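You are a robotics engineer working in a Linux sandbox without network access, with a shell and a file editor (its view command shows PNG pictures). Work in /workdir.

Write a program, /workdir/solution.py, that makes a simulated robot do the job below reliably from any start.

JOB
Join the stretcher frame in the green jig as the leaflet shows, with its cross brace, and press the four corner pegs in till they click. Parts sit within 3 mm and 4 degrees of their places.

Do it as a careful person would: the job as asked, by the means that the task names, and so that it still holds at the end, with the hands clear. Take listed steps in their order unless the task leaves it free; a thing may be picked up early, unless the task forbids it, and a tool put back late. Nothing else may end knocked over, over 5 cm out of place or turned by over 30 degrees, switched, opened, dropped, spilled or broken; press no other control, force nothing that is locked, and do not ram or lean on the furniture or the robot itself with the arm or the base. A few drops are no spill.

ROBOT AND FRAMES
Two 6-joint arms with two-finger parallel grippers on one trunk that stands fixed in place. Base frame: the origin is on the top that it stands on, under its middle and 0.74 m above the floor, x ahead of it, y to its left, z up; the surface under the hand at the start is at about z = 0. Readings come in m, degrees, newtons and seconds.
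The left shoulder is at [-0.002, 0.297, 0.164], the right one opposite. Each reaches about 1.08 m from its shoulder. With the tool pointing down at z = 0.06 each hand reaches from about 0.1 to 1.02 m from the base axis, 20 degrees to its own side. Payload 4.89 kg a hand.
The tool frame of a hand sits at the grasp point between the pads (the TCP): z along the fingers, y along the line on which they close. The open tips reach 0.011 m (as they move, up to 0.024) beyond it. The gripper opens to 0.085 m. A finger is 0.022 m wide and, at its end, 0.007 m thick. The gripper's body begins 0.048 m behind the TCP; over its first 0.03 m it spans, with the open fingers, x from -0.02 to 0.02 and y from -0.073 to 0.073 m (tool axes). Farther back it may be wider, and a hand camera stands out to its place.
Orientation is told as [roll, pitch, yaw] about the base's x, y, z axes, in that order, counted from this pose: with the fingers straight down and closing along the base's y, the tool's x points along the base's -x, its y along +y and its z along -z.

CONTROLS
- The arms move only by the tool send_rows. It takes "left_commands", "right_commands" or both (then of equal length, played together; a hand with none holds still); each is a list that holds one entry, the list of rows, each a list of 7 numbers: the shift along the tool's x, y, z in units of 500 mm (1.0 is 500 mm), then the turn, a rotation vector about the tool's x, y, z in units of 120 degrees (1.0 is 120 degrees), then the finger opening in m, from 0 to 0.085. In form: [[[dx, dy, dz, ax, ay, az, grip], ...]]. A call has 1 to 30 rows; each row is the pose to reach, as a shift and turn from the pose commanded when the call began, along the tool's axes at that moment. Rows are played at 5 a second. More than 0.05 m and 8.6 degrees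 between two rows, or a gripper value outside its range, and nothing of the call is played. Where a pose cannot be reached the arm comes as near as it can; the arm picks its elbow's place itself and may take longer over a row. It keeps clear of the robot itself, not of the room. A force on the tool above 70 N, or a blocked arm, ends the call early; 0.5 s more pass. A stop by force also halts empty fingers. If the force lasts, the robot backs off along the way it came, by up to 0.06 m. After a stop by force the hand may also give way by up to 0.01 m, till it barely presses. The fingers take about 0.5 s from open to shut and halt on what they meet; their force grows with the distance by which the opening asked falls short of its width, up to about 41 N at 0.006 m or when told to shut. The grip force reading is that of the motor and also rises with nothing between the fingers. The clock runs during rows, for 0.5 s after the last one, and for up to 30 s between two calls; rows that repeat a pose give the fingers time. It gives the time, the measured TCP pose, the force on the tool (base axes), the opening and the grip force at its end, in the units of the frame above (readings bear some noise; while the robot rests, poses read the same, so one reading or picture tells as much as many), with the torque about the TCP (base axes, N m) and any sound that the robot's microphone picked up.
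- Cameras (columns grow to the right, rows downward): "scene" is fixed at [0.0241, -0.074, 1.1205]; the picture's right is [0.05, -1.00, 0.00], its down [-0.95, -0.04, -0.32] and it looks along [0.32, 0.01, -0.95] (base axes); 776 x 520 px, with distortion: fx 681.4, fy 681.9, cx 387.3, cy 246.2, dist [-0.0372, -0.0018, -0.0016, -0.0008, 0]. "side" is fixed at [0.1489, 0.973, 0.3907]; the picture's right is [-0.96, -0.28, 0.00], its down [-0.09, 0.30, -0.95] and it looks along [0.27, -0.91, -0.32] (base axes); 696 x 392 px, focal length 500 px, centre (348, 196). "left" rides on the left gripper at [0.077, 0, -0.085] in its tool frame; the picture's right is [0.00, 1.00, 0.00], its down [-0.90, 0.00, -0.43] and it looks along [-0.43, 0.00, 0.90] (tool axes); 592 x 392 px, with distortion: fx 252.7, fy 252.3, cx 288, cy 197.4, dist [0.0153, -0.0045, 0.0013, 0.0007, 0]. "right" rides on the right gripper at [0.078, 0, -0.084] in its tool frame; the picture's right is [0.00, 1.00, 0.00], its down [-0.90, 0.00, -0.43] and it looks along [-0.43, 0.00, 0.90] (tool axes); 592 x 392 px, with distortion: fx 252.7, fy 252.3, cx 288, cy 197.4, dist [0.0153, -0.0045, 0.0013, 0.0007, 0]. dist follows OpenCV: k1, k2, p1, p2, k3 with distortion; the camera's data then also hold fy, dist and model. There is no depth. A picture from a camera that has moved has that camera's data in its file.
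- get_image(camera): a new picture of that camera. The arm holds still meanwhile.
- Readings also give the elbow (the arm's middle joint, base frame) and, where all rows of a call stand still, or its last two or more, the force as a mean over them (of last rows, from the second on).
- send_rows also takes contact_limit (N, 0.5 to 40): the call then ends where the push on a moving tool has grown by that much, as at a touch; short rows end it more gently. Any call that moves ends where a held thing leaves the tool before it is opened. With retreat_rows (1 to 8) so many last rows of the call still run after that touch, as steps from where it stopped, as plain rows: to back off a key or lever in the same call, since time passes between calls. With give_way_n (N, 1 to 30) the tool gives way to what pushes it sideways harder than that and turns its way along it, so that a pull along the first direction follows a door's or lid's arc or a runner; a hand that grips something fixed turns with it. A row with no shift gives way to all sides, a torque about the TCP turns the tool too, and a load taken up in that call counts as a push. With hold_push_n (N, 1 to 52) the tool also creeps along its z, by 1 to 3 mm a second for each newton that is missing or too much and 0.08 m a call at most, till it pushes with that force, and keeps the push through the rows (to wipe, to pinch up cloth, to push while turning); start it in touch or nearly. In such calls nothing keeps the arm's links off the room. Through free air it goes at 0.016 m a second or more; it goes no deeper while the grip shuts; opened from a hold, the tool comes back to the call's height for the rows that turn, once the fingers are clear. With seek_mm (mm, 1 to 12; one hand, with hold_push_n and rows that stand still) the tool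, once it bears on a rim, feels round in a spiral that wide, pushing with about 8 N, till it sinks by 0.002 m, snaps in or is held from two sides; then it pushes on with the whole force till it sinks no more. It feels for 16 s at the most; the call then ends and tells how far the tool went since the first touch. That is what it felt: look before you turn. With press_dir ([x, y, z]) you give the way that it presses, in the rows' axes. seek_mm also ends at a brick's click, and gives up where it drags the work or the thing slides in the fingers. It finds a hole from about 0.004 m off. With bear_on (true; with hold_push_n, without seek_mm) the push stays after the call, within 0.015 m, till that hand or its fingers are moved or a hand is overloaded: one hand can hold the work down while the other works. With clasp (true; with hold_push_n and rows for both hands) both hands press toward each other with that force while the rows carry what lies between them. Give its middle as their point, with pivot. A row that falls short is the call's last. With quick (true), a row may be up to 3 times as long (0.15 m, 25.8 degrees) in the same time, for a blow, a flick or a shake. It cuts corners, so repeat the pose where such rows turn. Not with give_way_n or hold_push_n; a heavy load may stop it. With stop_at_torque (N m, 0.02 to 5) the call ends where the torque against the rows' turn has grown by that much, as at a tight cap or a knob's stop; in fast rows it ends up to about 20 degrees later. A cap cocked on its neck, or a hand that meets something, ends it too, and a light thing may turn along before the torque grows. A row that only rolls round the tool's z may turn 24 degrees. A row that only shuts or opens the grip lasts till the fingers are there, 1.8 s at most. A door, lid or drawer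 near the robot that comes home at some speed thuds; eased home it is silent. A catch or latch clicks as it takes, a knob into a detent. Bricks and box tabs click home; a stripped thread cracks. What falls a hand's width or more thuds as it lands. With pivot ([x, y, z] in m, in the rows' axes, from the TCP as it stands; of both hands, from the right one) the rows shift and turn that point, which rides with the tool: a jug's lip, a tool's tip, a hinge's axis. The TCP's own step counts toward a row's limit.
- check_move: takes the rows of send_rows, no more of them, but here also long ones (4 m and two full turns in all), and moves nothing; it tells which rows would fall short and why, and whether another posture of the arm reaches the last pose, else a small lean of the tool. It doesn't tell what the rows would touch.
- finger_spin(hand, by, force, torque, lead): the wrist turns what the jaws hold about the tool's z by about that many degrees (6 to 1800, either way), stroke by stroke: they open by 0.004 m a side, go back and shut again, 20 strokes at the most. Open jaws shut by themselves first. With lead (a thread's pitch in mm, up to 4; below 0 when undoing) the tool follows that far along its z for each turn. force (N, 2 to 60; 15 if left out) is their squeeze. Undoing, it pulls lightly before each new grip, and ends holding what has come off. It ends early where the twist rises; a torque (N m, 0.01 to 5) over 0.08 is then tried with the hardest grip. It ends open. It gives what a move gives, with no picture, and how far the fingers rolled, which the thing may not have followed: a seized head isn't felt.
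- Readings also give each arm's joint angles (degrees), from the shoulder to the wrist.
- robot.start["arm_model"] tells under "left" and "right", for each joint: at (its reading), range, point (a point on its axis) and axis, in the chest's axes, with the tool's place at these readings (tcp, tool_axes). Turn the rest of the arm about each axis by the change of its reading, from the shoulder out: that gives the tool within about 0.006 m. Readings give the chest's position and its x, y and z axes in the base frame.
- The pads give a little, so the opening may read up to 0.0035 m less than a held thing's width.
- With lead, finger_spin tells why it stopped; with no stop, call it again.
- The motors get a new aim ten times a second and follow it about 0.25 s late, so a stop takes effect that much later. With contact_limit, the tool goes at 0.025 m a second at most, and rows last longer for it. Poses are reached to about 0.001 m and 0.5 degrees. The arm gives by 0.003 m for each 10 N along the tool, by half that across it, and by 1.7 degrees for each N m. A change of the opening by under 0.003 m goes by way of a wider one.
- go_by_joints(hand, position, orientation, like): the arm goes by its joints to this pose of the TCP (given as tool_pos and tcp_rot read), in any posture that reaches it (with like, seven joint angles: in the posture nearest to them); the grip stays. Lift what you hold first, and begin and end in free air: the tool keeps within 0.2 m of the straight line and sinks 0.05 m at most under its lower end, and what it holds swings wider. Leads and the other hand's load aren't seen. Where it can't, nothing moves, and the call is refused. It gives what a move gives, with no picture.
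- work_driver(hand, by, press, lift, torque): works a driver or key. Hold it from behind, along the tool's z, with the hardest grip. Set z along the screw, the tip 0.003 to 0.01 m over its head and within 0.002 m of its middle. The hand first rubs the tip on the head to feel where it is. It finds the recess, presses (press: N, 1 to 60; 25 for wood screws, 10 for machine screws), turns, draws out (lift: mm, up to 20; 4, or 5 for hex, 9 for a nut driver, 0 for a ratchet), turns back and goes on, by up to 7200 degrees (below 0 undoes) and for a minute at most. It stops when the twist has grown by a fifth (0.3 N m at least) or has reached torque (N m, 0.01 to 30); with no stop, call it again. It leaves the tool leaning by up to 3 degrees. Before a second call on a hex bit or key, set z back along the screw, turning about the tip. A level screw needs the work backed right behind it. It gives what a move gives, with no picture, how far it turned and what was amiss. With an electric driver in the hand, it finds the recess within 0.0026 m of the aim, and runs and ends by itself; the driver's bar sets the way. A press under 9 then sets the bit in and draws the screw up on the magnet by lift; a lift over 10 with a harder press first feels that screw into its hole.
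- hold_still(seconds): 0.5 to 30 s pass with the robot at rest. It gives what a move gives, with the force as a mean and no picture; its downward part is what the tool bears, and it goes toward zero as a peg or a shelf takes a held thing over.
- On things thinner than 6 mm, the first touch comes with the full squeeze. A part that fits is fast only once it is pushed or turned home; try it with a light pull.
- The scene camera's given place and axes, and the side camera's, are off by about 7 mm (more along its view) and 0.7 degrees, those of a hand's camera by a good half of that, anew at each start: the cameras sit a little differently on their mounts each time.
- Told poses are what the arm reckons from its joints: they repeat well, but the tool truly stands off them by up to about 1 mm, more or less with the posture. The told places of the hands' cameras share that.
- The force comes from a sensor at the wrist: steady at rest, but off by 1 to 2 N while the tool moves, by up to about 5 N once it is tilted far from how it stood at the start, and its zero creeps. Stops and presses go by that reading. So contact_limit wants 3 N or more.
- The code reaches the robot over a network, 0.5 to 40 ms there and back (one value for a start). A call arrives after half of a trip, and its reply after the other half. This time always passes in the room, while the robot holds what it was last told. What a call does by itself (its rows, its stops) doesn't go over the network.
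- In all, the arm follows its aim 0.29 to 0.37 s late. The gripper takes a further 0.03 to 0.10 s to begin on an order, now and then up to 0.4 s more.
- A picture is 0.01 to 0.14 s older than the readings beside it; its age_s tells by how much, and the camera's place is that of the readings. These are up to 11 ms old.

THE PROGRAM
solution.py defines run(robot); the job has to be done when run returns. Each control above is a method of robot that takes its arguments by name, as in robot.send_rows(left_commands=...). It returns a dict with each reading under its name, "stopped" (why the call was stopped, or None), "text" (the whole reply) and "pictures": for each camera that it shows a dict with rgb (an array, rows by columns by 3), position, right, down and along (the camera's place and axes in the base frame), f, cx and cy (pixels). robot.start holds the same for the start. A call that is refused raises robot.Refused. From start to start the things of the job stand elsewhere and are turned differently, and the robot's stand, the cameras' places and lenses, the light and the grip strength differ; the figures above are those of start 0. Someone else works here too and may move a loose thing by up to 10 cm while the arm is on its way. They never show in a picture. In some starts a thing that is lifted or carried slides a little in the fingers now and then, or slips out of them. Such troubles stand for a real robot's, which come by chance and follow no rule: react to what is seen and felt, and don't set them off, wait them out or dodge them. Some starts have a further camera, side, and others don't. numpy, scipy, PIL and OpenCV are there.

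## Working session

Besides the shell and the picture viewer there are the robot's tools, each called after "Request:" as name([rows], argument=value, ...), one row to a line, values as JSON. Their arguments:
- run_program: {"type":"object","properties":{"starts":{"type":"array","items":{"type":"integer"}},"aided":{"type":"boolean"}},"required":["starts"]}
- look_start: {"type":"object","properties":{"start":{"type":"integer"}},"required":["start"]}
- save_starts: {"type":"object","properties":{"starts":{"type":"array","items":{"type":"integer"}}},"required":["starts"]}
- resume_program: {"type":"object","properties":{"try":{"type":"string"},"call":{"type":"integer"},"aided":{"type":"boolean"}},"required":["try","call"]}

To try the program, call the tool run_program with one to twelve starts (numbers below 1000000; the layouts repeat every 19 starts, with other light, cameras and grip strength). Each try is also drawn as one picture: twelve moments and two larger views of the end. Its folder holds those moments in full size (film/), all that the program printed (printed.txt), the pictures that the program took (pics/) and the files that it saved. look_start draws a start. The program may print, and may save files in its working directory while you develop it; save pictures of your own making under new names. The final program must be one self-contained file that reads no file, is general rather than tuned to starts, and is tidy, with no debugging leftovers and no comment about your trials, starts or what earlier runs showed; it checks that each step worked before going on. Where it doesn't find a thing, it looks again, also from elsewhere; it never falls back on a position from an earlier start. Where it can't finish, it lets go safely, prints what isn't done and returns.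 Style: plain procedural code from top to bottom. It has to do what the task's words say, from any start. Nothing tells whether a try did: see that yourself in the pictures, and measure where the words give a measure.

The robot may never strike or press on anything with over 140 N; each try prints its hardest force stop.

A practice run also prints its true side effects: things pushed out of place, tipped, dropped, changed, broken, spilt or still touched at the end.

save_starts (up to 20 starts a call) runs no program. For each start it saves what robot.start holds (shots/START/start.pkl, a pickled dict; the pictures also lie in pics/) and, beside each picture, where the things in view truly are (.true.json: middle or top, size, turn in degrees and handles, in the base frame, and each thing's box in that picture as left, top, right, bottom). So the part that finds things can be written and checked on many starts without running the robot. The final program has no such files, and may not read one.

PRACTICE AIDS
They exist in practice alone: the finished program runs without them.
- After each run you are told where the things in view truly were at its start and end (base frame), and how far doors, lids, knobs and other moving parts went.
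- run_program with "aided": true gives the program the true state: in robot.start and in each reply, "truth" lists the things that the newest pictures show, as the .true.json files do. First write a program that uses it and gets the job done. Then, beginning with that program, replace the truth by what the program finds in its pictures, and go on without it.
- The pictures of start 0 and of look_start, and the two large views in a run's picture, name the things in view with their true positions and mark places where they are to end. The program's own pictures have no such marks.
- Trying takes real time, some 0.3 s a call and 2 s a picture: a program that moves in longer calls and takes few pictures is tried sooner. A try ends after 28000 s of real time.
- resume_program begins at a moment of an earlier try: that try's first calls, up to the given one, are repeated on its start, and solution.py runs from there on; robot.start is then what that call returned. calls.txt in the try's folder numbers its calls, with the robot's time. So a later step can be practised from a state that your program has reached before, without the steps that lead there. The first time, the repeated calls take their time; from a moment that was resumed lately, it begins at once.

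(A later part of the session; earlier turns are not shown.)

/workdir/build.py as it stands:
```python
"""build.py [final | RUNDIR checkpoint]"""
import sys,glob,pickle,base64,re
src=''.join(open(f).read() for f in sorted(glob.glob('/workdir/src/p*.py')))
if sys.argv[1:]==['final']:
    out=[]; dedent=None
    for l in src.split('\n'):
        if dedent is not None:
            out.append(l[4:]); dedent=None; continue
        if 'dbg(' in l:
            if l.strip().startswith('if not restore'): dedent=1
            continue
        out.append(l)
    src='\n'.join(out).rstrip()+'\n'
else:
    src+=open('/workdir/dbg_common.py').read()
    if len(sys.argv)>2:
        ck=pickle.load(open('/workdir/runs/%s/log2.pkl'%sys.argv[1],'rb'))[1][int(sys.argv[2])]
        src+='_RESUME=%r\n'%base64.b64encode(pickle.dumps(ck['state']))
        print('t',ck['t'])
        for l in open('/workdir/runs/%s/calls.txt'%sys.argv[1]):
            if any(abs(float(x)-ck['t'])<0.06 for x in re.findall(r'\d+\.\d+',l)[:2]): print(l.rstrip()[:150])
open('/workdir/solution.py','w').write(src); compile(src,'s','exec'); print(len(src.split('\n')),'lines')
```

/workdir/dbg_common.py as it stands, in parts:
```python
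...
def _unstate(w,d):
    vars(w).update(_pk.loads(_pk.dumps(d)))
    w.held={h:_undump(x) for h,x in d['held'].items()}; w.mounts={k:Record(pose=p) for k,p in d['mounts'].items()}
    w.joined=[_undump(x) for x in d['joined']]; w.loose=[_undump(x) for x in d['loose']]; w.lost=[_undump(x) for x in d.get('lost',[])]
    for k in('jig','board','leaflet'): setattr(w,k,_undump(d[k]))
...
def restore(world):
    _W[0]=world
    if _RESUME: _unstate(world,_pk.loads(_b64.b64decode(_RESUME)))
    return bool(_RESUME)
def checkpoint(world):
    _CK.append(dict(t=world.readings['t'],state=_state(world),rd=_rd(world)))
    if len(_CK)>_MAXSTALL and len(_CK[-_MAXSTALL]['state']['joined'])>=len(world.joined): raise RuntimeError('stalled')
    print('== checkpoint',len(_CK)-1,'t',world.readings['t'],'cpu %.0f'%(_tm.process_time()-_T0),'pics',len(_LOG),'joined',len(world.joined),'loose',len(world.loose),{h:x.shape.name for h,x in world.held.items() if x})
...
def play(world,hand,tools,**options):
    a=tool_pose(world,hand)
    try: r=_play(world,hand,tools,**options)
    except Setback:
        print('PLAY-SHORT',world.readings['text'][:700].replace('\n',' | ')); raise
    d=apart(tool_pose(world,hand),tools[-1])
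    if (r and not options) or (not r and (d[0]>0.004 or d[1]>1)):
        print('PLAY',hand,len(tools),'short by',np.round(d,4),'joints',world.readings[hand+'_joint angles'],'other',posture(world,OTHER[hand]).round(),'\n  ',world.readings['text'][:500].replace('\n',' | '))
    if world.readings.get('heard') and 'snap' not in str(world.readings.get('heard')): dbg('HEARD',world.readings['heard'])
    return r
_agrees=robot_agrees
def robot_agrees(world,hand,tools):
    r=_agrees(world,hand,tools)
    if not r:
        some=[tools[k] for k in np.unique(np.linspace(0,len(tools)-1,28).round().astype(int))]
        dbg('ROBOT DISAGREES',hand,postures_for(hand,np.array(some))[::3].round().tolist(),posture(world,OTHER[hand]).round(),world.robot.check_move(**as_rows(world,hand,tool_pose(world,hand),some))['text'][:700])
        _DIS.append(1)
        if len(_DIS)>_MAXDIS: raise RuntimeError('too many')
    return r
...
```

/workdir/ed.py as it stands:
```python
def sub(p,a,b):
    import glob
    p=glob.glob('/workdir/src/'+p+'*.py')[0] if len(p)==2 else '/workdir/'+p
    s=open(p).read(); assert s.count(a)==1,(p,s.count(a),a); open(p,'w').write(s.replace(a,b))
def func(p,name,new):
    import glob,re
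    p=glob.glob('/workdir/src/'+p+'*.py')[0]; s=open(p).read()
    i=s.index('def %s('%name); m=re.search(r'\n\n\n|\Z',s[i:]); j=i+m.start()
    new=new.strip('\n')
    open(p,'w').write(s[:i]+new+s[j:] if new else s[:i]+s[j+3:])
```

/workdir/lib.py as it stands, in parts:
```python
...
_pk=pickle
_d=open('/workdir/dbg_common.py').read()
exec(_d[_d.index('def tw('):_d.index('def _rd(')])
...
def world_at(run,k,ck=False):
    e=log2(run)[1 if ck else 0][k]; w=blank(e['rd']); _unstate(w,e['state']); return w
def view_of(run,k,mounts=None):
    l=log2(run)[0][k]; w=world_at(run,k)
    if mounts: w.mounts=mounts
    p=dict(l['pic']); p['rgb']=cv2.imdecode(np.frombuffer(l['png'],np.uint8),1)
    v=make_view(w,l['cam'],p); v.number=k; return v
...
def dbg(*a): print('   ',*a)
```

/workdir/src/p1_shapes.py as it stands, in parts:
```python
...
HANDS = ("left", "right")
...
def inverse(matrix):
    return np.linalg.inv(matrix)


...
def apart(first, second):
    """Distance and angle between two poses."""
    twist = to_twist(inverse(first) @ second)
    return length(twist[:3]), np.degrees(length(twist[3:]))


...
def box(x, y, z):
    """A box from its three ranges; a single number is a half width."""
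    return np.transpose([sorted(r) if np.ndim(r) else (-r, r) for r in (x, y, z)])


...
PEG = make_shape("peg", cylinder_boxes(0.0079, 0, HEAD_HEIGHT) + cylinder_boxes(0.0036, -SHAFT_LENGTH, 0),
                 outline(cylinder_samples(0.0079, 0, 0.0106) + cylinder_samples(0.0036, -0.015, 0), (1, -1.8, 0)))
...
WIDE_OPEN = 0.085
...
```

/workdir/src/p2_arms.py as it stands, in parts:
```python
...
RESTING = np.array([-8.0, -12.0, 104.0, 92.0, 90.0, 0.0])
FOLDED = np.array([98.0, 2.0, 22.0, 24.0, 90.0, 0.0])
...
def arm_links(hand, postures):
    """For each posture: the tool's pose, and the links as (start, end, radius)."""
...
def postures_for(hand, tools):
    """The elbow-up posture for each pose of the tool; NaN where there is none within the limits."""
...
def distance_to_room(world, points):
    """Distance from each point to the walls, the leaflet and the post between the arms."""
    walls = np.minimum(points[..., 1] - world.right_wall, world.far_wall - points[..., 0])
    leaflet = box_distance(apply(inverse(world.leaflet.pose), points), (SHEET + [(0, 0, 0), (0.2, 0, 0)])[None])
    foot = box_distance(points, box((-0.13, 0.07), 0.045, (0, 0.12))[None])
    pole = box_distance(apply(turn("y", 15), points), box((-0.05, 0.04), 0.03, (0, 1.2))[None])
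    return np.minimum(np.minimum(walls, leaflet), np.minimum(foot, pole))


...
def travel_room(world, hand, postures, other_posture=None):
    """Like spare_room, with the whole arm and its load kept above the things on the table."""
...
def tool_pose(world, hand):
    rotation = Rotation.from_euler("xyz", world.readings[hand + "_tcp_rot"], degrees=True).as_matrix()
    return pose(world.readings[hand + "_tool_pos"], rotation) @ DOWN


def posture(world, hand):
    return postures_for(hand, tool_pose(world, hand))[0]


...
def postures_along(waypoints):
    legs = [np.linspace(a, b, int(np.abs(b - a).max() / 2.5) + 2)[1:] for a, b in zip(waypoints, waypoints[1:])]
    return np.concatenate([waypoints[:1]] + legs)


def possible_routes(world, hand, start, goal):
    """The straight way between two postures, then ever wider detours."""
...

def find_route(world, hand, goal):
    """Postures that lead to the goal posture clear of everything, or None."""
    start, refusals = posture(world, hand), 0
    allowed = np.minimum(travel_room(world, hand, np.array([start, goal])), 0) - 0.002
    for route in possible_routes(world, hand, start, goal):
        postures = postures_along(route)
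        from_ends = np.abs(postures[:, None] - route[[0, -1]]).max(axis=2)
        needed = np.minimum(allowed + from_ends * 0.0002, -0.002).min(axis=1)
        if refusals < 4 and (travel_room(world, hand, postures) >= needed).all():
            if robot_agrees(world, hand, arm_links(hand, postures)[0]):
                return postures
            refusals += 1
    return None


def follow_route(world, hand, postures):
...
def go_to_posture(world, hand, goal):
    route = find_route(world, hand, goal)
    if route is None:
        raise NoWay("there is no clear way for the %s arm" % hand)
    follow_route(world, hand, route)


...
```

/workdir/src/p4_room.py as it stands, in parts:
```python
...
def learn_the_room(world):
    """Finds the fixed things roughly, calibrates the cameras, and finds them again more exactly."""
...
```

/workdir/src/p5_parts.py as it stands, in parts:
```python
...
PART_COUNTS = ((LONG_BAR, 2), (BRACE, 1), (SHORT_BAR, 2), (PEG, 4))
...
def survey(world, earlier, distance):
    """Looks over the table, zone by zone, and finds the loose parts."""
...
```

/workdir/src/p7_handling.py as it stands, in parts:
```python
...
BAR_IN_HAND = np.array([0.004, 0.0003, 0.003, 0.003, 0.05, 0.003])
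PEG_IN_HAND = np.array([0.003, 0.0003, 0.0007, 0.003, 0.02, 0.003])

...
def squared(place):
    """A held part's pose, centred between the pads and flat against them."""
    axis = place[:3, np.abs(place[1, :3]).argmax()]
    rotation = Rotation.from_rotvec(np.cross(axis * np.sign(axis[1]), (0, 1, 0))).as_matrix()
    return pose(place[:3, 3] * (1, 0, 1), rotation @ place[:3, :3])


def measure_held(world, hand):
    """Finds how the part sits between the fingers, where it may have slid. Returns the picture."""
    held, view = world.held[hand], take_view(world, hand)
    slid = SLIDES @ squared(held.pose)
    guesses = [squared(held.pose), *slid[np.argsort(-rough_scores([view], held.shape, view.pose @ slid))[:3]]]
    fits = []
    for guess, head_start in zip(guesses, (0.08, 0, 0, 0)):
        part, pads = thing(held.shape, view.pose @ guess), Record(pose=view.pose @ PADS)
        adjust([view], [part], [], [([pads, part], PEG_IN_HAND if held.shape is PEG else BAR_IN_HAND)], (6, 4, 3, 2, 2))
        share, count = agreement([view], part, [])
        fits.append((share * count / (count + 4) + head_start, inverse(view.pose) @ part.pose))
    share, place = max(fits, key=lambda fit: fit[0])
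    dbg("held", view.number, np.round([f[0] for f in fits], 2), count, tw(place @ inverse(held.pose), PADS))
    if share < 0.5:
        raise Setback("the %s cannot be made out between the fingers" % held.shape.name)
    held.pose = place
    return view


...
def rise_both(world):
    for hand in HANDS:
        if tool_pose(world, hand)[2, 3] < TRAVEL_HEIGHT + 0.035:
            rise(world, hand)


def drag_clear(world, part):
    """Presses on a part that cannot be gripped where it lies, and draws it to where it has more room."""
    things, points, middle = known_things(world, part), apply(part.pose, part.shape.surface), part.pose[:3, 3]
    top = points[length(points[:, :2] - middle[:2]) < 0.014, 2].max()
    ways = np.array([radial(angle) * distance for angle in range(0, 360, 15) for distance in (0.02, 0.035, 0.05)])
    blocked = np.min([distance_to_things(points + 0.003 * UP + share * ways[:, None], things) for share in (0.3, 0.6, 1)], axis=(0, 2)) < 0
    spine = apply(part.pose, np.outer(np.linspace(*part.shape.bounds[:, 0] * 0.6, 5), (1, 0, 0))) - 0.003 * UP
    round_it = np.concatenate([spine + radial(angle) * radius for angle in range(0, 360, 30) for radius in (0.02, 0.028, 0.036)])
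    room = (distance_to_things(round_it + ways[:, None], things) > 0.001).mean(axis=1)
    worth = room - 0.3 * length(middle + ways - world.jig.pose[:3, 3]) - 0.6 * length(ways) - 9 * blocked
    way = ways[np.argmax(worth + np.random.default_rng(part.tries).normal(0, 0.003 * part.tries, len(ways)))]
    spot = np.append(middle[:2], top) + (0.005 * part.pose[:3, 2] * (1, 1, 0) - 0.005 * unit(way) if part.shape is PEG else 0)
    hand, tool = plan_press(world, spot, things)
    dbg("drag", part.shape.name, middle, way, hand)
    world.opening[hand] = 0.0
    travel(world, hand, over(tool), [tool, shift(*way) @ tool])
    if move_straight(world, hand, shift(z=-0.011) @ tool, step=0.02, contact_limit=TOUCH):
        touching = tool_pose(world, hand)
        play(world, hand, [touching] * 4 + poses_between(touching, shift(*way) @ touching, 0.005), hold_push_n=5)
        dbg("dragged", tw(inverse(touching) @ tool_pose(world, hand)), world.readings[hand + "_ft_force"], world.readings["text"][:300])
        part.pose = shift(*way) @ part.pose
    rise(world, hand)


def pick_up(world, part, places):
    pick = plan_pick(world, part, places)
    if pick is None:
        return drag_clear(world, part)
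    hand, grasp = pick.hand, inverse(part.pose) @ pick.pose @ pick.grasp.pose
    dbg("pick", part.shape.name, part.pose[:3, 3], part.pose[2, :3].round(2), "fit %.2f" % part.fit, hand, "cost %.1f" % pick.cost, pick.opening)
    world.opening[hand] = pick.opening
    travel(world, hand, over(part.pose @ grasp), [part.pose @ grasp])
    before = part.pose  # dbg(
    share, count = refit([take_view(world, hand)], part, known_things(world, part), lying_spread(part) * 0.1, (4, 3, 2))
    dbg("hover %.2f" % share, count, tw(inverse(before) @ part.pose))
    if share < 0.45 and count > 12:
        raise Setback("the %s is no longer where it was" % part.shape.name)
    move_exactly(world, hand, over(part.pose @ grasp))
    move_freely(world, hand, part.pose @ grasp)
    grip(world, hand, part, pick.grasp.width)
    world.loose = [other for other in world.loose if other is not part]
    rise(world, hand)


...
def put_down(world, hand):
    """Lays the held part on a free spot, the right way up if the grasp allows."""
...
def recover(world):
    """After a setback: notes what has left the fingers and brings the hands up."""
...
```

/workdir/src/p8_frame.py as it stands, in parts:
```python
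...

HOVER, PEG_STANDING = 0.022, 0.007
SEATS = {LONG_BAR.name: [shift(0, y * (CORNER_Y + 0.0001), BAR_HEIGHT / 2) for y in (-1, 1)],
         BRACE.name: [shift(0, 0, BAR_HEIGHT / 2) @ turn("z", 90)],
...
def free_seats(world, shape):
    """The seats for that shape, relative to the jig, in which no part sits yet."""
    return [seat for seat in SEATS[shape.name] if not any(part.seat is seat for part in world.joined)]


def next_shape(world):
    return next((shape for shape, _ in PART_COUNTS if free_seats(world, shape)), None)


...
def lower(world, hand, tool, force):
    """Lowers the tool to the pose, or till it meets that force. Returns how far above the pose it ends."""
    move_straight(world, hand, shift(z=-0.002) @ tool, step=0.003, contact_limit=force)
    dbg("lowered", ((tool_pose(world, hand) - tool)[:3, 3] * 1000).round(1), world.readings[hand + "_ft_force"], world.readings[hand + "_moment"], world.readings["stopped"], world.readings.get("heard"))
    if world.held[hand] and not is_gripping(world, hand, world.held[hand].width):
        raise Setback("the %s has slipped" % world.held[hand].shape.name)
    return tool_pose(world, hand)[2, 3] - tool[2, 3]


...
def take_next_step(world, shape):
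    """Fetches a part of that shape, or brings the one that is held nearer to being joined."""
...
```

View /workdir/tmp/a.png

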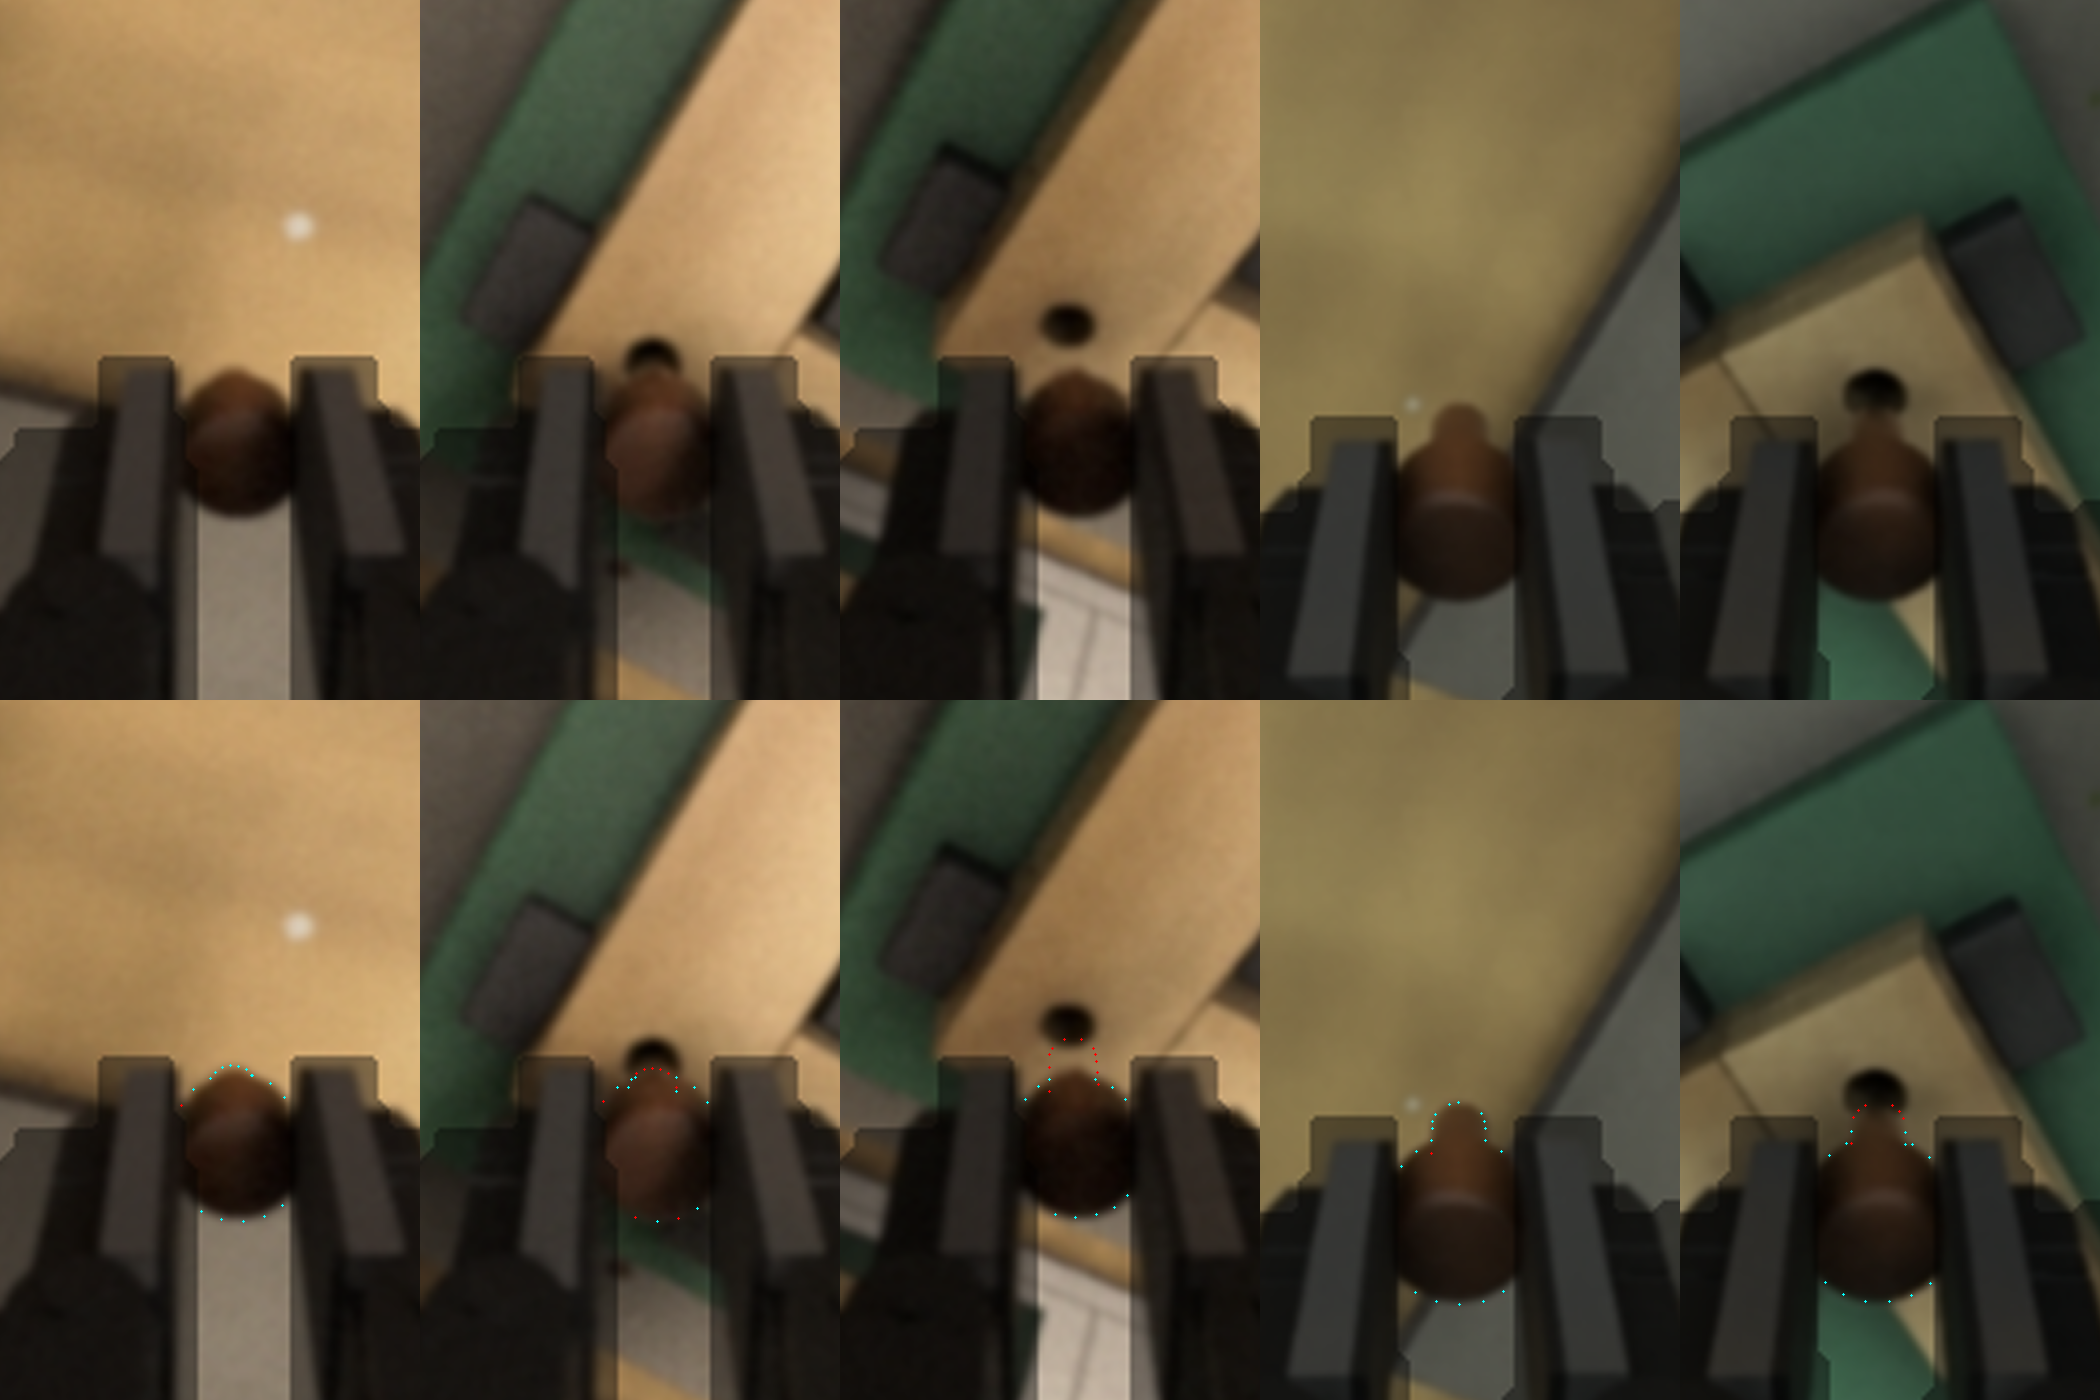

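View /workdir/start0/pics/000_side.png

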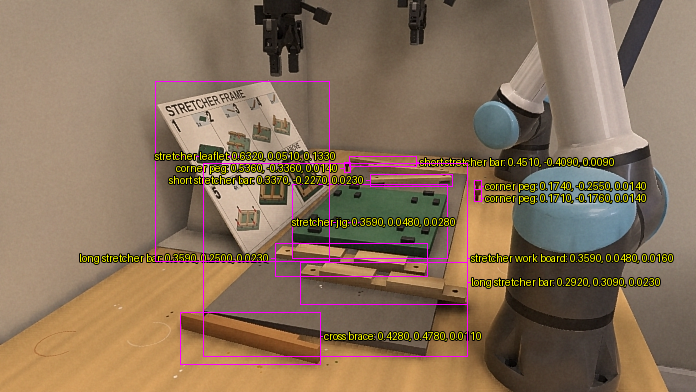

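```bash
cd /workdir; python - <<'EOF'
from ed import *
sub('p2',"box((-0.05, 0.04), 0.03, (0, 1.2))","box((-0.07, 0.04), 0.03, (0, 1.2))")
sub('p2',"""    return np.minimum(np.minimum(walls, leaflet), np.minimum(foot, pole))""","""    return np.minimum(np.minimum(walls, leaflet), np.minimum(foot, pole - np.clip(points[..., 2] * 0.1, 0, 0.035)))""")
func('p2','find_route','''
def find_route(world, hand, goal):
    """Postures that lead to the goal posture clear of everything, or None."""
    start, refusals = posture(world, hand), 0
    at_ends = travel_room(world, hand, np.array([start, goal])) - 0.002
    for route in possible_routes(world, hand, start, goal):
        postures = postures_along(route)
        from_ends = np.abs(postures[:, None] - route[[0, -1]]).max(axis=2)
        needed = np.minimum(at_ends + from_ends * 0.0002, 0.012 * refusals - 0.002).min(axis=1)
        if refusals < 3 and (travel_room(world, hand, postures) >= needed).all():
            if robot_agrees(world, hand, arm_links(hand, postures)[0]):
                return postures
            refusals += 1
    return None
''')
sub('p7',"PEG_IN_HAND = np.array([0.003, 0.0003, 0.0007, 0.003, 0.02, 0.003])","PEG_IN_HAND = np.array([0.001, 0.0003, 0.0006, 0.003, 0.012, 0.003])")
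sub('p7',"""    rotation = Rotation.from_rotvec(np.cross(axis * np.sign(axis[1]), (0, 1, 0))).as_matrix()
""","""    rotation = Rotation.align_vectors([(0, 1, 0)], [axis * np.sign(axis[1])])[0].as_matrix()
""")
sub('p7',"zip(guesses, (0.08, 0, 0, 0))","zip(guesses, (0.25 if held.shape is PEG else 0.08, 0, 0, 0))")
sub('p7',"""    hand, grasp = pick.hand, inverse(part.pose) @ pick.pose @ pick.grasp.pose
""","""    hand, grasp, part.pose = pick.hand, pick.grasp.pose, pick.pose
""")
func('p8','run','''
def withdraw(world):
    """Lays down what is still held, and takes both hands away from the work."""
    for hand in HANDS * 2:
        try:
            rise_both(world)
            if world.held[hand]:
                put_down(world, hand)
            if apart(tool_pose(world, hand), arm_links(hand, RESTING)[0][0])[0] > 0.02:
                go_to_posture(world, hand, RESTING)
        except (Setback, world.robot.Refused) as trouble:
            print("While withdrawing: %s." % trouble)


def run(robot):
    world = Record(robot=robot, readings=robot.start, opening=dict.fromkeys(HANDS, WIDE_OPEN),
                   held=dict.fromkeys(HANDS), heard="", mounts={}, joined=[], loose=[], lost=[], surveyed=False)
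    restore(world)  # dbg(
    troubled = False
    for _ in range(MOST_STEPS):
        checkpoint(world)  # dbg(
        try:
            if troubled:
                recover(world)
            troubled = False
            if not world.surveyed:
                survey(world, learn_the_room(world), 0.3)
                world.surveyed = True
            elif next_shape(world):
                take_next_step(world, next_shape(world))
            else:
                break
        except (Setback, robot.Refused, ValueError) as trouble:
            print("Setback: %s." % trouble)
            dbg(_tb.format_exc() if not isinstance(trouble, Setback) else "")
            troubled = True
    withdraw(world)
    for shape, count in PART_COUNTS:
        if free_seats(world, shape):
            print("Not done: %d of %d %ss not joined." % (len(free_seats(world, shape)), count, shape.name))
    if not next_shape(world):
        print("The frame is joined, and its four pegs are pressed home.")
''')
sub('p8',"HOVER, PEG_STANDING = 0.022, 0.007\n","MOST_STEPS, HOVER, PEG_STANDING = 120, 0.022, 0.007\n")
sub('build.py',"""            if l.strip().startswith('if not restore'): dedent=1
""","")
sub('dbg_common.py',"""    if _RESUME: _unstate(world,_pk.loads(_b64.b64decode(_RESUME)))
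""","""    if _RESUME: world.surveyed=True; _unstate(world,_pk.loads(_b64.b64decode(_RESUME)))
""")
sub('dbg_common.py',"""postures_for(hand,np.array(some))[::3].round().tolist()""","""postures_for(hand,np.array(some))[::9].round().tolist()""")
sub('dbg_common.py',"""['text'][:700])
        _DIS""","""['text'].split('(',1)[-1][:200])
        _DIS""")
sub('dbg_common.py',"""world.readings['text'][:500].replace('\\n',' | '))
    if""","""world.readings['stopped'])
    if""")
sub('dbg_common.py',"d[0]>0.004 or","d[0]>0.007 or")
sub('p7',"""world.readings[hand + "_ft_force"], world.readings["text"][:300])""","""world.readings[hand + "_ft_force"])""")
sub('p8',"""world.readings["stopped"], world.readings.get("heard"))""","""str(world.readings["stopped"])[:18], world.readings.get("heard"))""")
EOF
python - <<'EOF'
from lib import *
run='012_start0'
for k in (16,17,24,25):
    w=world_at(run,k); v=view_of(run,k); take_view=lambda *a:v
    import lib; lib.take_view=take_view
    measure_held(w,v.camera)
w=world_at(run,9,True)
print(posture(w,'left'),posture(w,'right'),travel_room(w,'right',FOLDED,RESTING))
lib.robot_agrees=lambda *a:True
for h,g in (('right',[-6,7,120,127,90,7]),('left',[67,55,43,98,90,-98.]),('right',RESTING)):
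    print(travel_room(w,h,postures_along(np.array([posture(w,h),g])))[:12].round(3))
    t=time.time(); r=find_route(w,h,np.array(g,float)); print(None if r is None else r[::6].round(),time.time()-t)
EOF
python build.py
```

```text
    held 16 [0.89 0.45 0.45 0.62] 15 mm [-0.2 -0.1  0.2] deg [  2.6  -0.5 -14.8]
    held 17 [0.8  0.73 0.71 0.57] 21 mm [-0.2 -0.   0.1] deg [ 0.  -0.4 -0.2]
    held 24 [1.05 0.56 0.48 0.8 ] 20 mm [-0.1 -0.2  0.4] deg [  0.   -0.4 -29.9]
    held 25 [0.83 0.63 0.61 0.48] 22 mm [-0.2 -0.1  0.2] deg [ 0.  -0.2 -1.3]
[98.1992  2.3623 21.4214 23.5834 90.0993  0.1992] [97.8699  1.6493 22.5957 24.4445 89.7995 -0.1301] [0.04]
[ 0.042  0.04   0.021  0.002 -0.01  -0.012 -0.004  0.012  0.028  0.044  0.044  0.044]
[[ 98.   2.  23.  24.  90.  -0.]
 [ 84.   1.  36.  35.  92.   2.]
 [ 69.  -0.  50.  46.  93.   5.]
 [ 55.  -1.  63.  57.  95.   7.]
 [ 42.  -0.  75.  70.  95.   8.]
 [ 29.   2.  87.  85.  93.   7.]
 [ 17.   4.  99. 100.  92.   7.]
 [  4.   5. 110. 115.  91.   7.]] 0.1296088695526123
[ 0.038  0.035  0.015 -0.004 -0.019 -0.04  -0.059 -0.064 -0.061 -0.058 -0.053 -0.038]
[[ 98.   2.  21.  24.  90.   0.]
 [ 88.   9.  18.  25.  91. -14.]
 [ 80.  15.  17.  30.  91. -29.]
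 [ 75.  23.  22.  43.  88. -44.]
 [ 70.  30.  27.  56.  86. -59.]
 [ 65.  38.  32.  69.  84. -74.]
 [ 66.  46.  37.  83.  87. -86.]
 [ 67.  55.  43.  98.  90. -98.]] 0.13897132873535156
[0.042 0.044 0.039 0.027 0.018 0.014 0.014 0.019 0.028 0.04  0.044 0.044]
[[ 98.   2.  23.  24.  90.  -0.]
 [ 83.  -0.  34.  34.  90.  -0.]
 [ 68.  -2.  45.  43.  90.  -0.]
 [ 54.  -4.  57.  53.  90.  -0.]
 [ 39.  -6.  68.  62.  90.  -0.]
 [ 24.  -8.  79.  72.  90.  -0.]
 [  9. -10.  91.  81.  90.  -0.]
 [ -6. -12. 102.  90.  90.  -0.]] 0.005799055099487305
1932 lines
```

Request:
run_program(starts=[2,3,12,5])

```text
start 2: the program crashed; ended at 79 s after 50 calls; force stops 0; side effects: none; picture: runs/013_start2/film.png
truly, at the start (base frame, m): stretcher jig middle [0.359, 0.048, 0.028], turned -90.0 degrees; long stretcher bar middle [0.359, 0.25, 0.023], turned 0.0 degrees; short stretcher bar middle [0.359, -0.154, 0.023], turned 0.0 degrees; long stretcher bar middle [0.359, 0.318, 0.023], turned 0.0 degrees; short stretcher bar middle [0.503, -0.326, 0.023], turned -84.0 degrees; cross brace middle [0.283, 0.414, 0.023], turned 157.0 degrees; corner peg middle [0.177, -0.015, 0.014], turned -9.0 degrees; corner peg middle [0.208, -0.116, 0.028], turned 153.0 degrees; corner peg middle [0.221, -0.388, 0.014], turned 173.0 degrees; corner peg middle [0.344, -0.364, 0.014], turned -36.0 degrees; stretcher leaflet middle [0.632, 0.062, 0.133], turned -89.0 degrees; stretcher work board middle [0.359, 0.048, 0.016], turned -90.0 degrees
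truly, at the end (base frame, m): stretcher jig middle [0.359, 0.048, 0.028], turned -90.0 degrees; long stretcher bar middle [0.359, 0.25, 0.023], turned 0.0 degrees; short stretcher bar middle [0.359, -0.154, 0.023], turned 0.0 degrees; long stretcher bar middle [0.359, 0.318, 0.023], turned 0.0 degrees; short stretcher bar middle [0.503, -0.326, 0.023], turned -84.0 degrees; cross brace middle [0.283, 0.414, 0.023], turned 157.0 degrees; corner peg middle [0.177, -0.015, 0.014], turned -9.0 degrees; corner peg middle [0.208, -0.116, 0.028], turned 153.0 degrees; corner peg middle [0.221, -0.388, 0.014], turned 173.0 degrees; corner peg middle [0.344, -0.364, 0.014], turned -36.0 degrees; orange tray middle [0.454, 0.897, 0.015], turned -90.0 degrees; stretcher work board middle [0.359, 0.048, 0.016], turned -90.0 degrees
== checkpoint 0 t 0.0 cpu 0 pics 0 joined 0 loose 0 {}
PLAY right 9 short by [ 0.2313 23.4835] joints [25.9, -39.3, 0.0, 126.4, 99.2, 107.4, 43.0] other [-75.  -6. 103.  62.  73. 166.] 
   stopped in row 4 (right hand): the arm was blocked (forearm on something outside); the commanded pose is now the measured one
Setback: the right arm was stopped: stopped in row 4 (right hand): the arm was blocked (forearm on something outside); the commanded pose is now the measured one.
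   [77] 
== checkpoint 1 t 77.4 cpu 5 pics 17 joined 0 loose 0 {}
real 87 {'check_move': (14, 6), 'send_rows': (22, 57), 'get_image': (13, 17), 'hold_still': (1, 1)} 20:25:42
cpu 4.995811024 pics 17
Traceback (most recent call last):
  File "solution.py", line 1927, in run
    try: _run(_Timed(robot))
         ~~~~^^^^^^^^^^^^^^^
  File "solution.py", line 1835, in run
    survey(world, learn_the_room(world), 0.3)
                  ~~~~~~~~~~~~~~^^^^^^^
  File "solution.py", line 882, in learn_the_room
    world.jig, world.room_margin = find_jig([first["scene"]]), 0.035
                                             ~~~~~^^^^^^^^^
KeyError: 'scene'

start 3: the program crashed; ended at 690 s after 397 calls; force stops 0; side effects: st board is still touched; picture: runs/013_start3/film.png
truly, at the start (base frame, m): stretcher jig middle [0.359, 0.098, 0.028], turned -90.0 degrees; long stretcher bar middle [0.35, 0.524, 0.009], turned 176.0 degrees; short stretcher bar middle [0.392, -0.157, 0.023], turned 8.0 degrees; long stretcher bar middle [0.359, 0.368, 0.023], turned 0.0 degrees; short stretcher bar middle [0.194, -0.319, 0.009], turned -15.0 degrees; cross brace middle [0.283, 0.455, 0.023], turned -169.0 degrees; corner peg middle [0.545, -0.241, 0.014], turned 42.0 degrees; corner peg middle [0.459, -0.079, 0.028], turned -155.0 degrees; corner peg middle [0.342, -0.347, 0.008], turned -60.0 degrees; corner peg middle [0.436, -0.24, 0.028], turned -108.0 degrees
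truly, at the end (base frame, m): stretcher jig middle [0.359, 0.098, 0.028], turned -90.0 degrees; long stretcher bar middle [0.35, 0.524, 0.009], turned 176.0 degrees; short stretcher bar middle [0.392, -0.157, 0.023], turned 8.0 degrees; long stretcher bar middle [0.273, 0.098, 0.043], turned 90.0 degrees; short stretcher bar middle [0.194, -0.319, 0.009], turned -15.0 degrees; cross brace middle [0.283, 0.455, 0.023], turned -169.0 degrees; corner peg middle [0.545, -0.241, 0.014], turned 42.0 degrees; corner peg middle [0.459, -0.079, 0.028], turned -155.0 degrees; corner peg middle [0.342, -0.347, 0.008], turned -60.0 degrees; corner peg middle [0.436, -0.24, 0.028], turned -108.0 degrees; folded yellow t-shirt middle [0.209, 0.889, 0.031], turned -89.0 degrees; folded yellow t-shirt middle [0.2, 0.892, 0.01], turned -91.0 degrees; stretcher work board middle [0.359, 0.098, 0.016], turned -90.0 degrees; orange tray middle [0.454, 0.947, 0.015], turned -90.0 degrees
[584] pick long bar [0.3503 0.5244 0.009 ] [0. 0. 1.] fit 0.90 left cost 3.2 0.038
   [591] hover 0.94 94 mm [-0.4 -0.1 -0. ] deg [ 0.  -0.  -0.1]
Setback: the left hand was stopped: stopped in row 6 (left hand): the force on the tool changed by as much as was asked; the commanded pose now lies on the row's line, as far along as the tool got.
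   [598] 
== checkpoint 16 t 598.3 cpu 59 pics 65 joined 1 loose 8 {}
   [615] pick long bar [0.3501 0.5245 0.009 ] [0. 0. 1.] fit 0.90 left cost 3.2 0.038
   [621] hover 0.94 94 mm [-0.1  0.1 -0. ] deg [-0.  -0.  -0.1]
Setback: the left hand was stopped: stopped in row 6 (left hand): the force on the tool changed by as much as was asked; the commanded pose now lies on the row's line, as far along as the tool got.
   [629] 
== checkpoint 17 t 629.0 cpu 62 pics 68 joined 1 loose 8 {}
   [646] pick long bar [0.3502 0.5242 0.009 ] [0. 0. 1.] fit 0.91 left cost 3.3 0.038
   [652] hover 0.94 94 mm [-0.6 -0.1  0. ] deg [ 0.  -0.  -0.1]
Setback: the left hand was stopped: stopped in row 6 (left hand): the force on the tool changed by as much as was asked; the commanded pose now lies on the row's line, as far along as the tool got.
   [660] 
== checkpoint 18 t 659.7 cpu 65 pics 71 joined 1 loose 8 {}
   [676] pick long bar [0.3502 0.5245 0.009 ] [0. 0. 1.] fit 0.90 left cost 3.1 0.038
   [683] hover 0.93 94 mm [-0.2 -0.3 -0. ] deg [-0.  -0.  -0.1]
Setback: the left hand was stopped: stopped in row 6 (left hand): the force on the tool changed by as much as was asked; the commanded pose now lies on the row's line, as far along as the tool got.
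   [690] 
real 728 {'check_move': (89, 61), 'send_rows': (224, 505), 'get_image': (70, 67), 'hold_still': (14, 26)} 20:25:42
cpu 67.853603537 pics 74
Traceback (most recent call last):
  File "solution.py", line 1927, in run
    try: _run(_Timed(robot))
         ~~~~^^^^^^^^^^^^^^^
  File "solution.py", line 1829, in run
    checkpoint(world)  # dbg(
    ~~~~~~~~~~^^^^^^^
  File "solution.py", line 1888, in checkpoint
    if len(_CK)>_MAXSTALL and len(_CK[-_MAXSTALL]['state']['joined'])>=len(world.joined): raise RuntimeError('stalled')
                                                                                          ^^^^^^^^^^^^^^^^^^^^^^^^^^^^^
RuntimeError: stalled

start 12: the program ran to its end; ended at 1138 s after 736 calls; force stops 0; side effects: none; picture: runs/013_start12/film.png
truly, at the start (base frame, m): stretcher jig middle [0.355, -0.068, 0.028], turned -90.0 degrees; long stretcher bar middle [0.359, 0.15, 0.023], turned 0.0 degrees; short stretcher bar middle [0.285, -0.286, 0.023], turned 4.0 degrees; long stretcher bar middle [0.359, 0.218, 0.023], turned 0.0 degrees; short stretcher bar middle [0.518, -0.472, 0.016], turned 69.0 degrees; cross brace middle [0.323, 0.311, 0.023], turned -162.0 degrees; corner peg middle [0.276, -0.355, 0.028], turned 120.0 degrees; corner peg middle [0.406, -0.371, 0.028], turned -83.0 degrees; corner peg middle [0.144, -0.128, 0.014], turned 171.0 degrees; corner peg middle [0.327, -0.475, 0.014], turned -130.0 degrees; stretcher leaflet middle [0.627, -0.052, 0.133], turned -90.0 degrees; stretcher work board middle [0.359, -0.052, 0.016], turned -90.0 degrees
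truly, at the end (base frame, m): stretcher jig middle [0.355, -0.068, 0.028], turned -90.0 degrees; long stretcher bar middle [0.269, -0.069, 0.043], turned -90.0 degrees; short stretcher bar middle [0.354, 0.043, 0.043], turned 1.0 degrees; long stretcher bar middle [0.44, -0.067, 0.043], turned -90.0 degrees; short stretcher bar middle [0.356, -0.179, 0.043], turned 1.0 degrees; cross brace middle [0.355, -0.068, 0.043], turned -180.0 degrees; corner peg middle [0.439, 0.044, 0.05], turned 154.0 degrees; corner peg middle [0.441, -0.178, 0.05], turned -47.0 degrees; corner peg middle [0.269, 0.042, 0.049], turned -73.0 degrees; corner peg middle [0.27, -0.18, 0.05], turned -64.0 degrees; stretcher leaflet middle [0.627, -0.052, 0.133], turned -90.0 degrees; stretcher work board middle [0.359, -0.052, 0.016], turned -90.0 degrees
 mm [-0.7  0.  -0.7] deg [ 0.5  1.3 -0.1]
   [1055] check 101 peg 1.00 48 mm [ 0.2  0.  -0.7] deg [0.1 0.6 0. ]
   [1055] check 101 peg 1.00 48 mm [ 0.6  0.3 -0.7] deg [-0.1 -0.6 -0. ]
   [1055] check 101 short bar 0.86 123 mm [-0.2  0.3 -0.1] deg [ 1.  -0.1  0.2]
   [1055] check 101 short bar 0.97 139 mm [ 0.6 -0.7  0.2] deg [-0.3  0.2  0.1]
   [1055] check 101 cross brace 0.91 84 mm [ 0.1 -0.1 -0. ] deg [0.1 0.2 0. ]
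   [1055] check 101 long bar 0.85 126 mm [ 0.9  0.2 -0.4] deg [-1.1 -0.2 -0. ]
   [1055] check 101 long bar 0.96 118 mm [-0.3  0.2 -0.5] deg [0.8 0.1 0.1]
== checkpoint 33 t 1054.6 cpu 85 pics 103 joined 8 loose 1 {}
   [1067] pick peg [0.3091 0.1484 0.03  ] [-0. -0.  1.] fit 0.86 left cost 0.0 0.03
   [1079] hover 0.80 34 mm [-0.1 -0.1 -0. ] deg [-0. -0.  0.]
== checkpoint 34 t 1089.2 cpu 88 pics 106 joined 8 loose 0 {'left': 'peg'}
   [1089] held 106 [0.91 0.69 0.64 0.62] 29 mm [-0.1 -0.2  0.3] deg [ 0.4 -0.3 -0.1]
   [1089] place left [0.111  0.0855 0.018 ] cost 0.0 0.03 [[ 43.   3. 129. 132.  90.  -2.]]
   [1093] held 107 [0.83 0.61 0.58 0.56] 24 mm [0.1 0.  0.2] deg [-0. -0. -0.]
   [1093] frame mm [-0.1 -0.5 -0. ] deg [-0.2  0.1  0.1] [[0.92, 52.0], [0.61, 14.0], [0.0, 0.0], [0.98, 2.0], [0.71, 32.0], [0.0, 0.0], [0.0, 0.0], [0.0, 0.0], [0.0, 0.0]]
   [1093] correction mm [-0.1 -0.5  0.4] deg [ 0.1 -0.1  0.3]
   [1103] lowered [ 0.4 -0.6  3.4] [0.0, -1.5, -1.1] [0.09, -0.06, 0.01] stopped in row 9 ( None
   [1114] lowered [-0.3  0.6  7.8] [-0.7, -1.0, 1.0] [0.13, -0.05, -0.02] stopped in row 9 ( snap
   [1126] check 108 peg 0.99 32 mm [ 0.3  0.4 -0.9] deg [ 0.  -0.2  0. ]
   [1126] check 108 peg 0.99 49 mm [-0.5  0.1 -0.9] deg [ 0.5  0.9 -0. ]
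   [1126] check 108 peg 0.99 48 mm [ 0.2  0.  -0.7] deg [ 0.3  0.5 -0. ]
   [1126] check 108 peg 1.00 48 mm [ 0.7  0.2 -0.5] deg [-0.1 -0.5 -0.1]
   [1126] check 108 short bar 0.86 122 mm [-0.2  0.2  0.2] deg [ 1.3 -0.   0.1]
   [1126] check 108 short bar 0.90 115 mm [ 0.6 -0.6  0.3] deg [-0.3  0.1  0.2]
   [1126] check 108 cross brace 0.90 84 mm [ 0.1 -0.1  0.2] deg [ 0.   0.1 -0. ]
   [1126] check 108 long bar 0.85 127 mm [ 0.6  0.3 -0.2] deg [-0.6 -0.1  0. ]
   [1126] check 108 long bar 0.94 118 mm [-0.1  0.2 -0.3] deg [1.2 0.1 0. ]
== checkpoint 35 t 1126.1 cpu 90 pics 110 joined 9 loose 0 {}
The frame is joined, and its four pegs are pressed home.
real 1396 {'check_move': (200, 108), 'send_rows': (423, 1084), 'get_image': (106, 104), 'hold_still': (7, 11)} 20:25:42
cpu 89.627307535 pics 110

start 5: the program crashed; ended at 438 s after 322 calls; force stops 0; side effects: st long1 is still touched; picture: runs/013_start5/film.png
truly, at the start (base frame, m): stretcher jig middle [0.293, 0.002, 0.028], turned 179.0 degrees; long stretcher bar middle [0.359, 0.25, 0.023], turned 0.0 degrees; short stretcher bar middle [0.359, -0.154, 0.023], turned 0.0 degrees; long stretcher bar middle [0.256, 0.322, 0.023], turned -176.0 degrees; short stretcher bar middle [0.491, -0.382, 0.009], turned -176.0 degrees; cross brace middle [0.401, 0.457, 0.021], turned -52.0 degrees; corner peg middle [0.229, -0.403, 0.014], turned 83.0 degrees; corner peg middle [0.198, -0.148, 0.014], turned 76.0 degrees; corner peg middle [0.139, -0.309, 0.008], turned 27.0 degrees; corner peg middle [0.512, -0.31, 0.028], turned -42.0 degrees; stretcher leaflet middle [0.631, 0.029, 0.133], turned -90.0 degrees; stretcher work board middle [0.359, 0.048, 0.016], turned -90.0 degrees
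truly, at the end (base frame, m): stretcher jig middle [0.293, 0.002, 0.028], turned 179.0 degrees; long stretcher bar middle [0.295, 0.087, 0.043], turned -1.0 degrees; short stretcher bar middle [0.359, -0.154, 0.023], turned 0.0 degrees; long stretcher bar middle [0.256, 0.322, 0.09], turned -176.0 degrees; short stretcher bar middle [0.491, -0.382, 0.009], turned -176.0 degrees; cross brace middle [0.401, 0.457, 0.021], turned -52.0 degrees; corner peg middle [0.229, -0.403, 0.014], turned 83.0 degrees; corner peg middle [0.139, -0.309, 0.008], turned 27.0 degrees; corner peg middle [0.512, -0.31, 0.028], turned -42.0 degrees; stretcher work board middle [0.359, 0.048, 0.016], turned -90.0 degrees; stretcher leaflet middle [0.631, 0.029, 0.133], turned -90.0 degrees
 end (1 is at the shoulder); short by 0.422 m and 128.0 degrees; another posture of the arm reaches the last pose)
   [419] ROBOT DISAGREES right [[7.0, -20.0, 143.0, 123.0, 90.0, 7.0]] [ -8. -12. 104.  92.  90.  -1.] row 1: joint 6 at its end (1 is at the shoulder); short by 0.422 m and 128.0 degrees; another posture of the arm reaches the last pose)
   [428] ROBOT DISAGREES right [[7.0, -20.0, 143.0, 123.0, 90.0, 7.0]] [98.  2. 22. 24. 90.  0.] row 1: joint 6 at its end (1 is at the shoulder); short by 0.422 m and 128.0 degrees; another posture of the arm reaches the last pose)
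Setback: there is no clear way for the right arm.
   [428] 
== checkpoint 14 t 428.4 cpu 29 pics 35 joined 1 loose 7 {'right': 'long bar'}
   [430] put down at [ 0.3593 -0.2523  0.023 ] [0. 0. 1.]
   [430] ROBOT DISAGREES right [[7.0, -20.0, 143.0, 123.0, 90.0, 7.0]] [98.  2. 22. 24. 90.  0.] row 1: joint 6 at its end (1 is at the shoulder); short by 0.422 m and 128.0 degrees; another posture of the arm reaches the last pose)
   [438] ROBOT DISAGREES right [[7.0, -20.0, 143.0, 123.0, 90.0, 7.0]] [ -8. -12. 104.  92.  90.  -0.] row 1: joint 6 at its end (1 is at the shoulder); short by 0.422 m and 128.0 degrees; another posture of the arm reaches the last pose)
real 551 {'check_move': (147, 63), 'send_rows': (134, 406), 'get_image': (31, 36), 'hold_still': (10, 16)} 20:25:42
cpu 29.698071359 pics 35
Traceback (most recent call last):
  File "solution.py", line 1927, in run
    try: _run(_Timed(robot))
         ~~~~^^^^^^^^^^^^^^^
  File "solution.py", line 1838, in run
    take_next_step(world, next_shape(world))
    ~~~~~~~~~~~~~~^^^^^^^^^^^^^^^^^^^^^^^^^^
  File "solution.py", line 1800, in take_next_step
    return put_down(world, hand)
  File "solution.py", line 1583, in put_down
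    travel(world, hand, over(tool), [tool])
    ~~~~~~^^^^^^^^^^^^^^^^^^^^^^^^^^^^^^^^^
  File "solution.py", line 567, in travel
    if route is not None and (not len(then) or robot_agrees(world, hand, [tool, *then])):
                                               ~~~~~~~~~~~~^^^^^^^^^^^^^^^^^^^^^^^^^^^^
  File "solution.py", line 1913, in robot_agrees
    if len(_DIS)>_MAXDIS: raise RuntimeError('too many')
                          ^^^^^^^^^^^^^^^^^^^^^^^^^^^^^^
RuntimeError: too many
```

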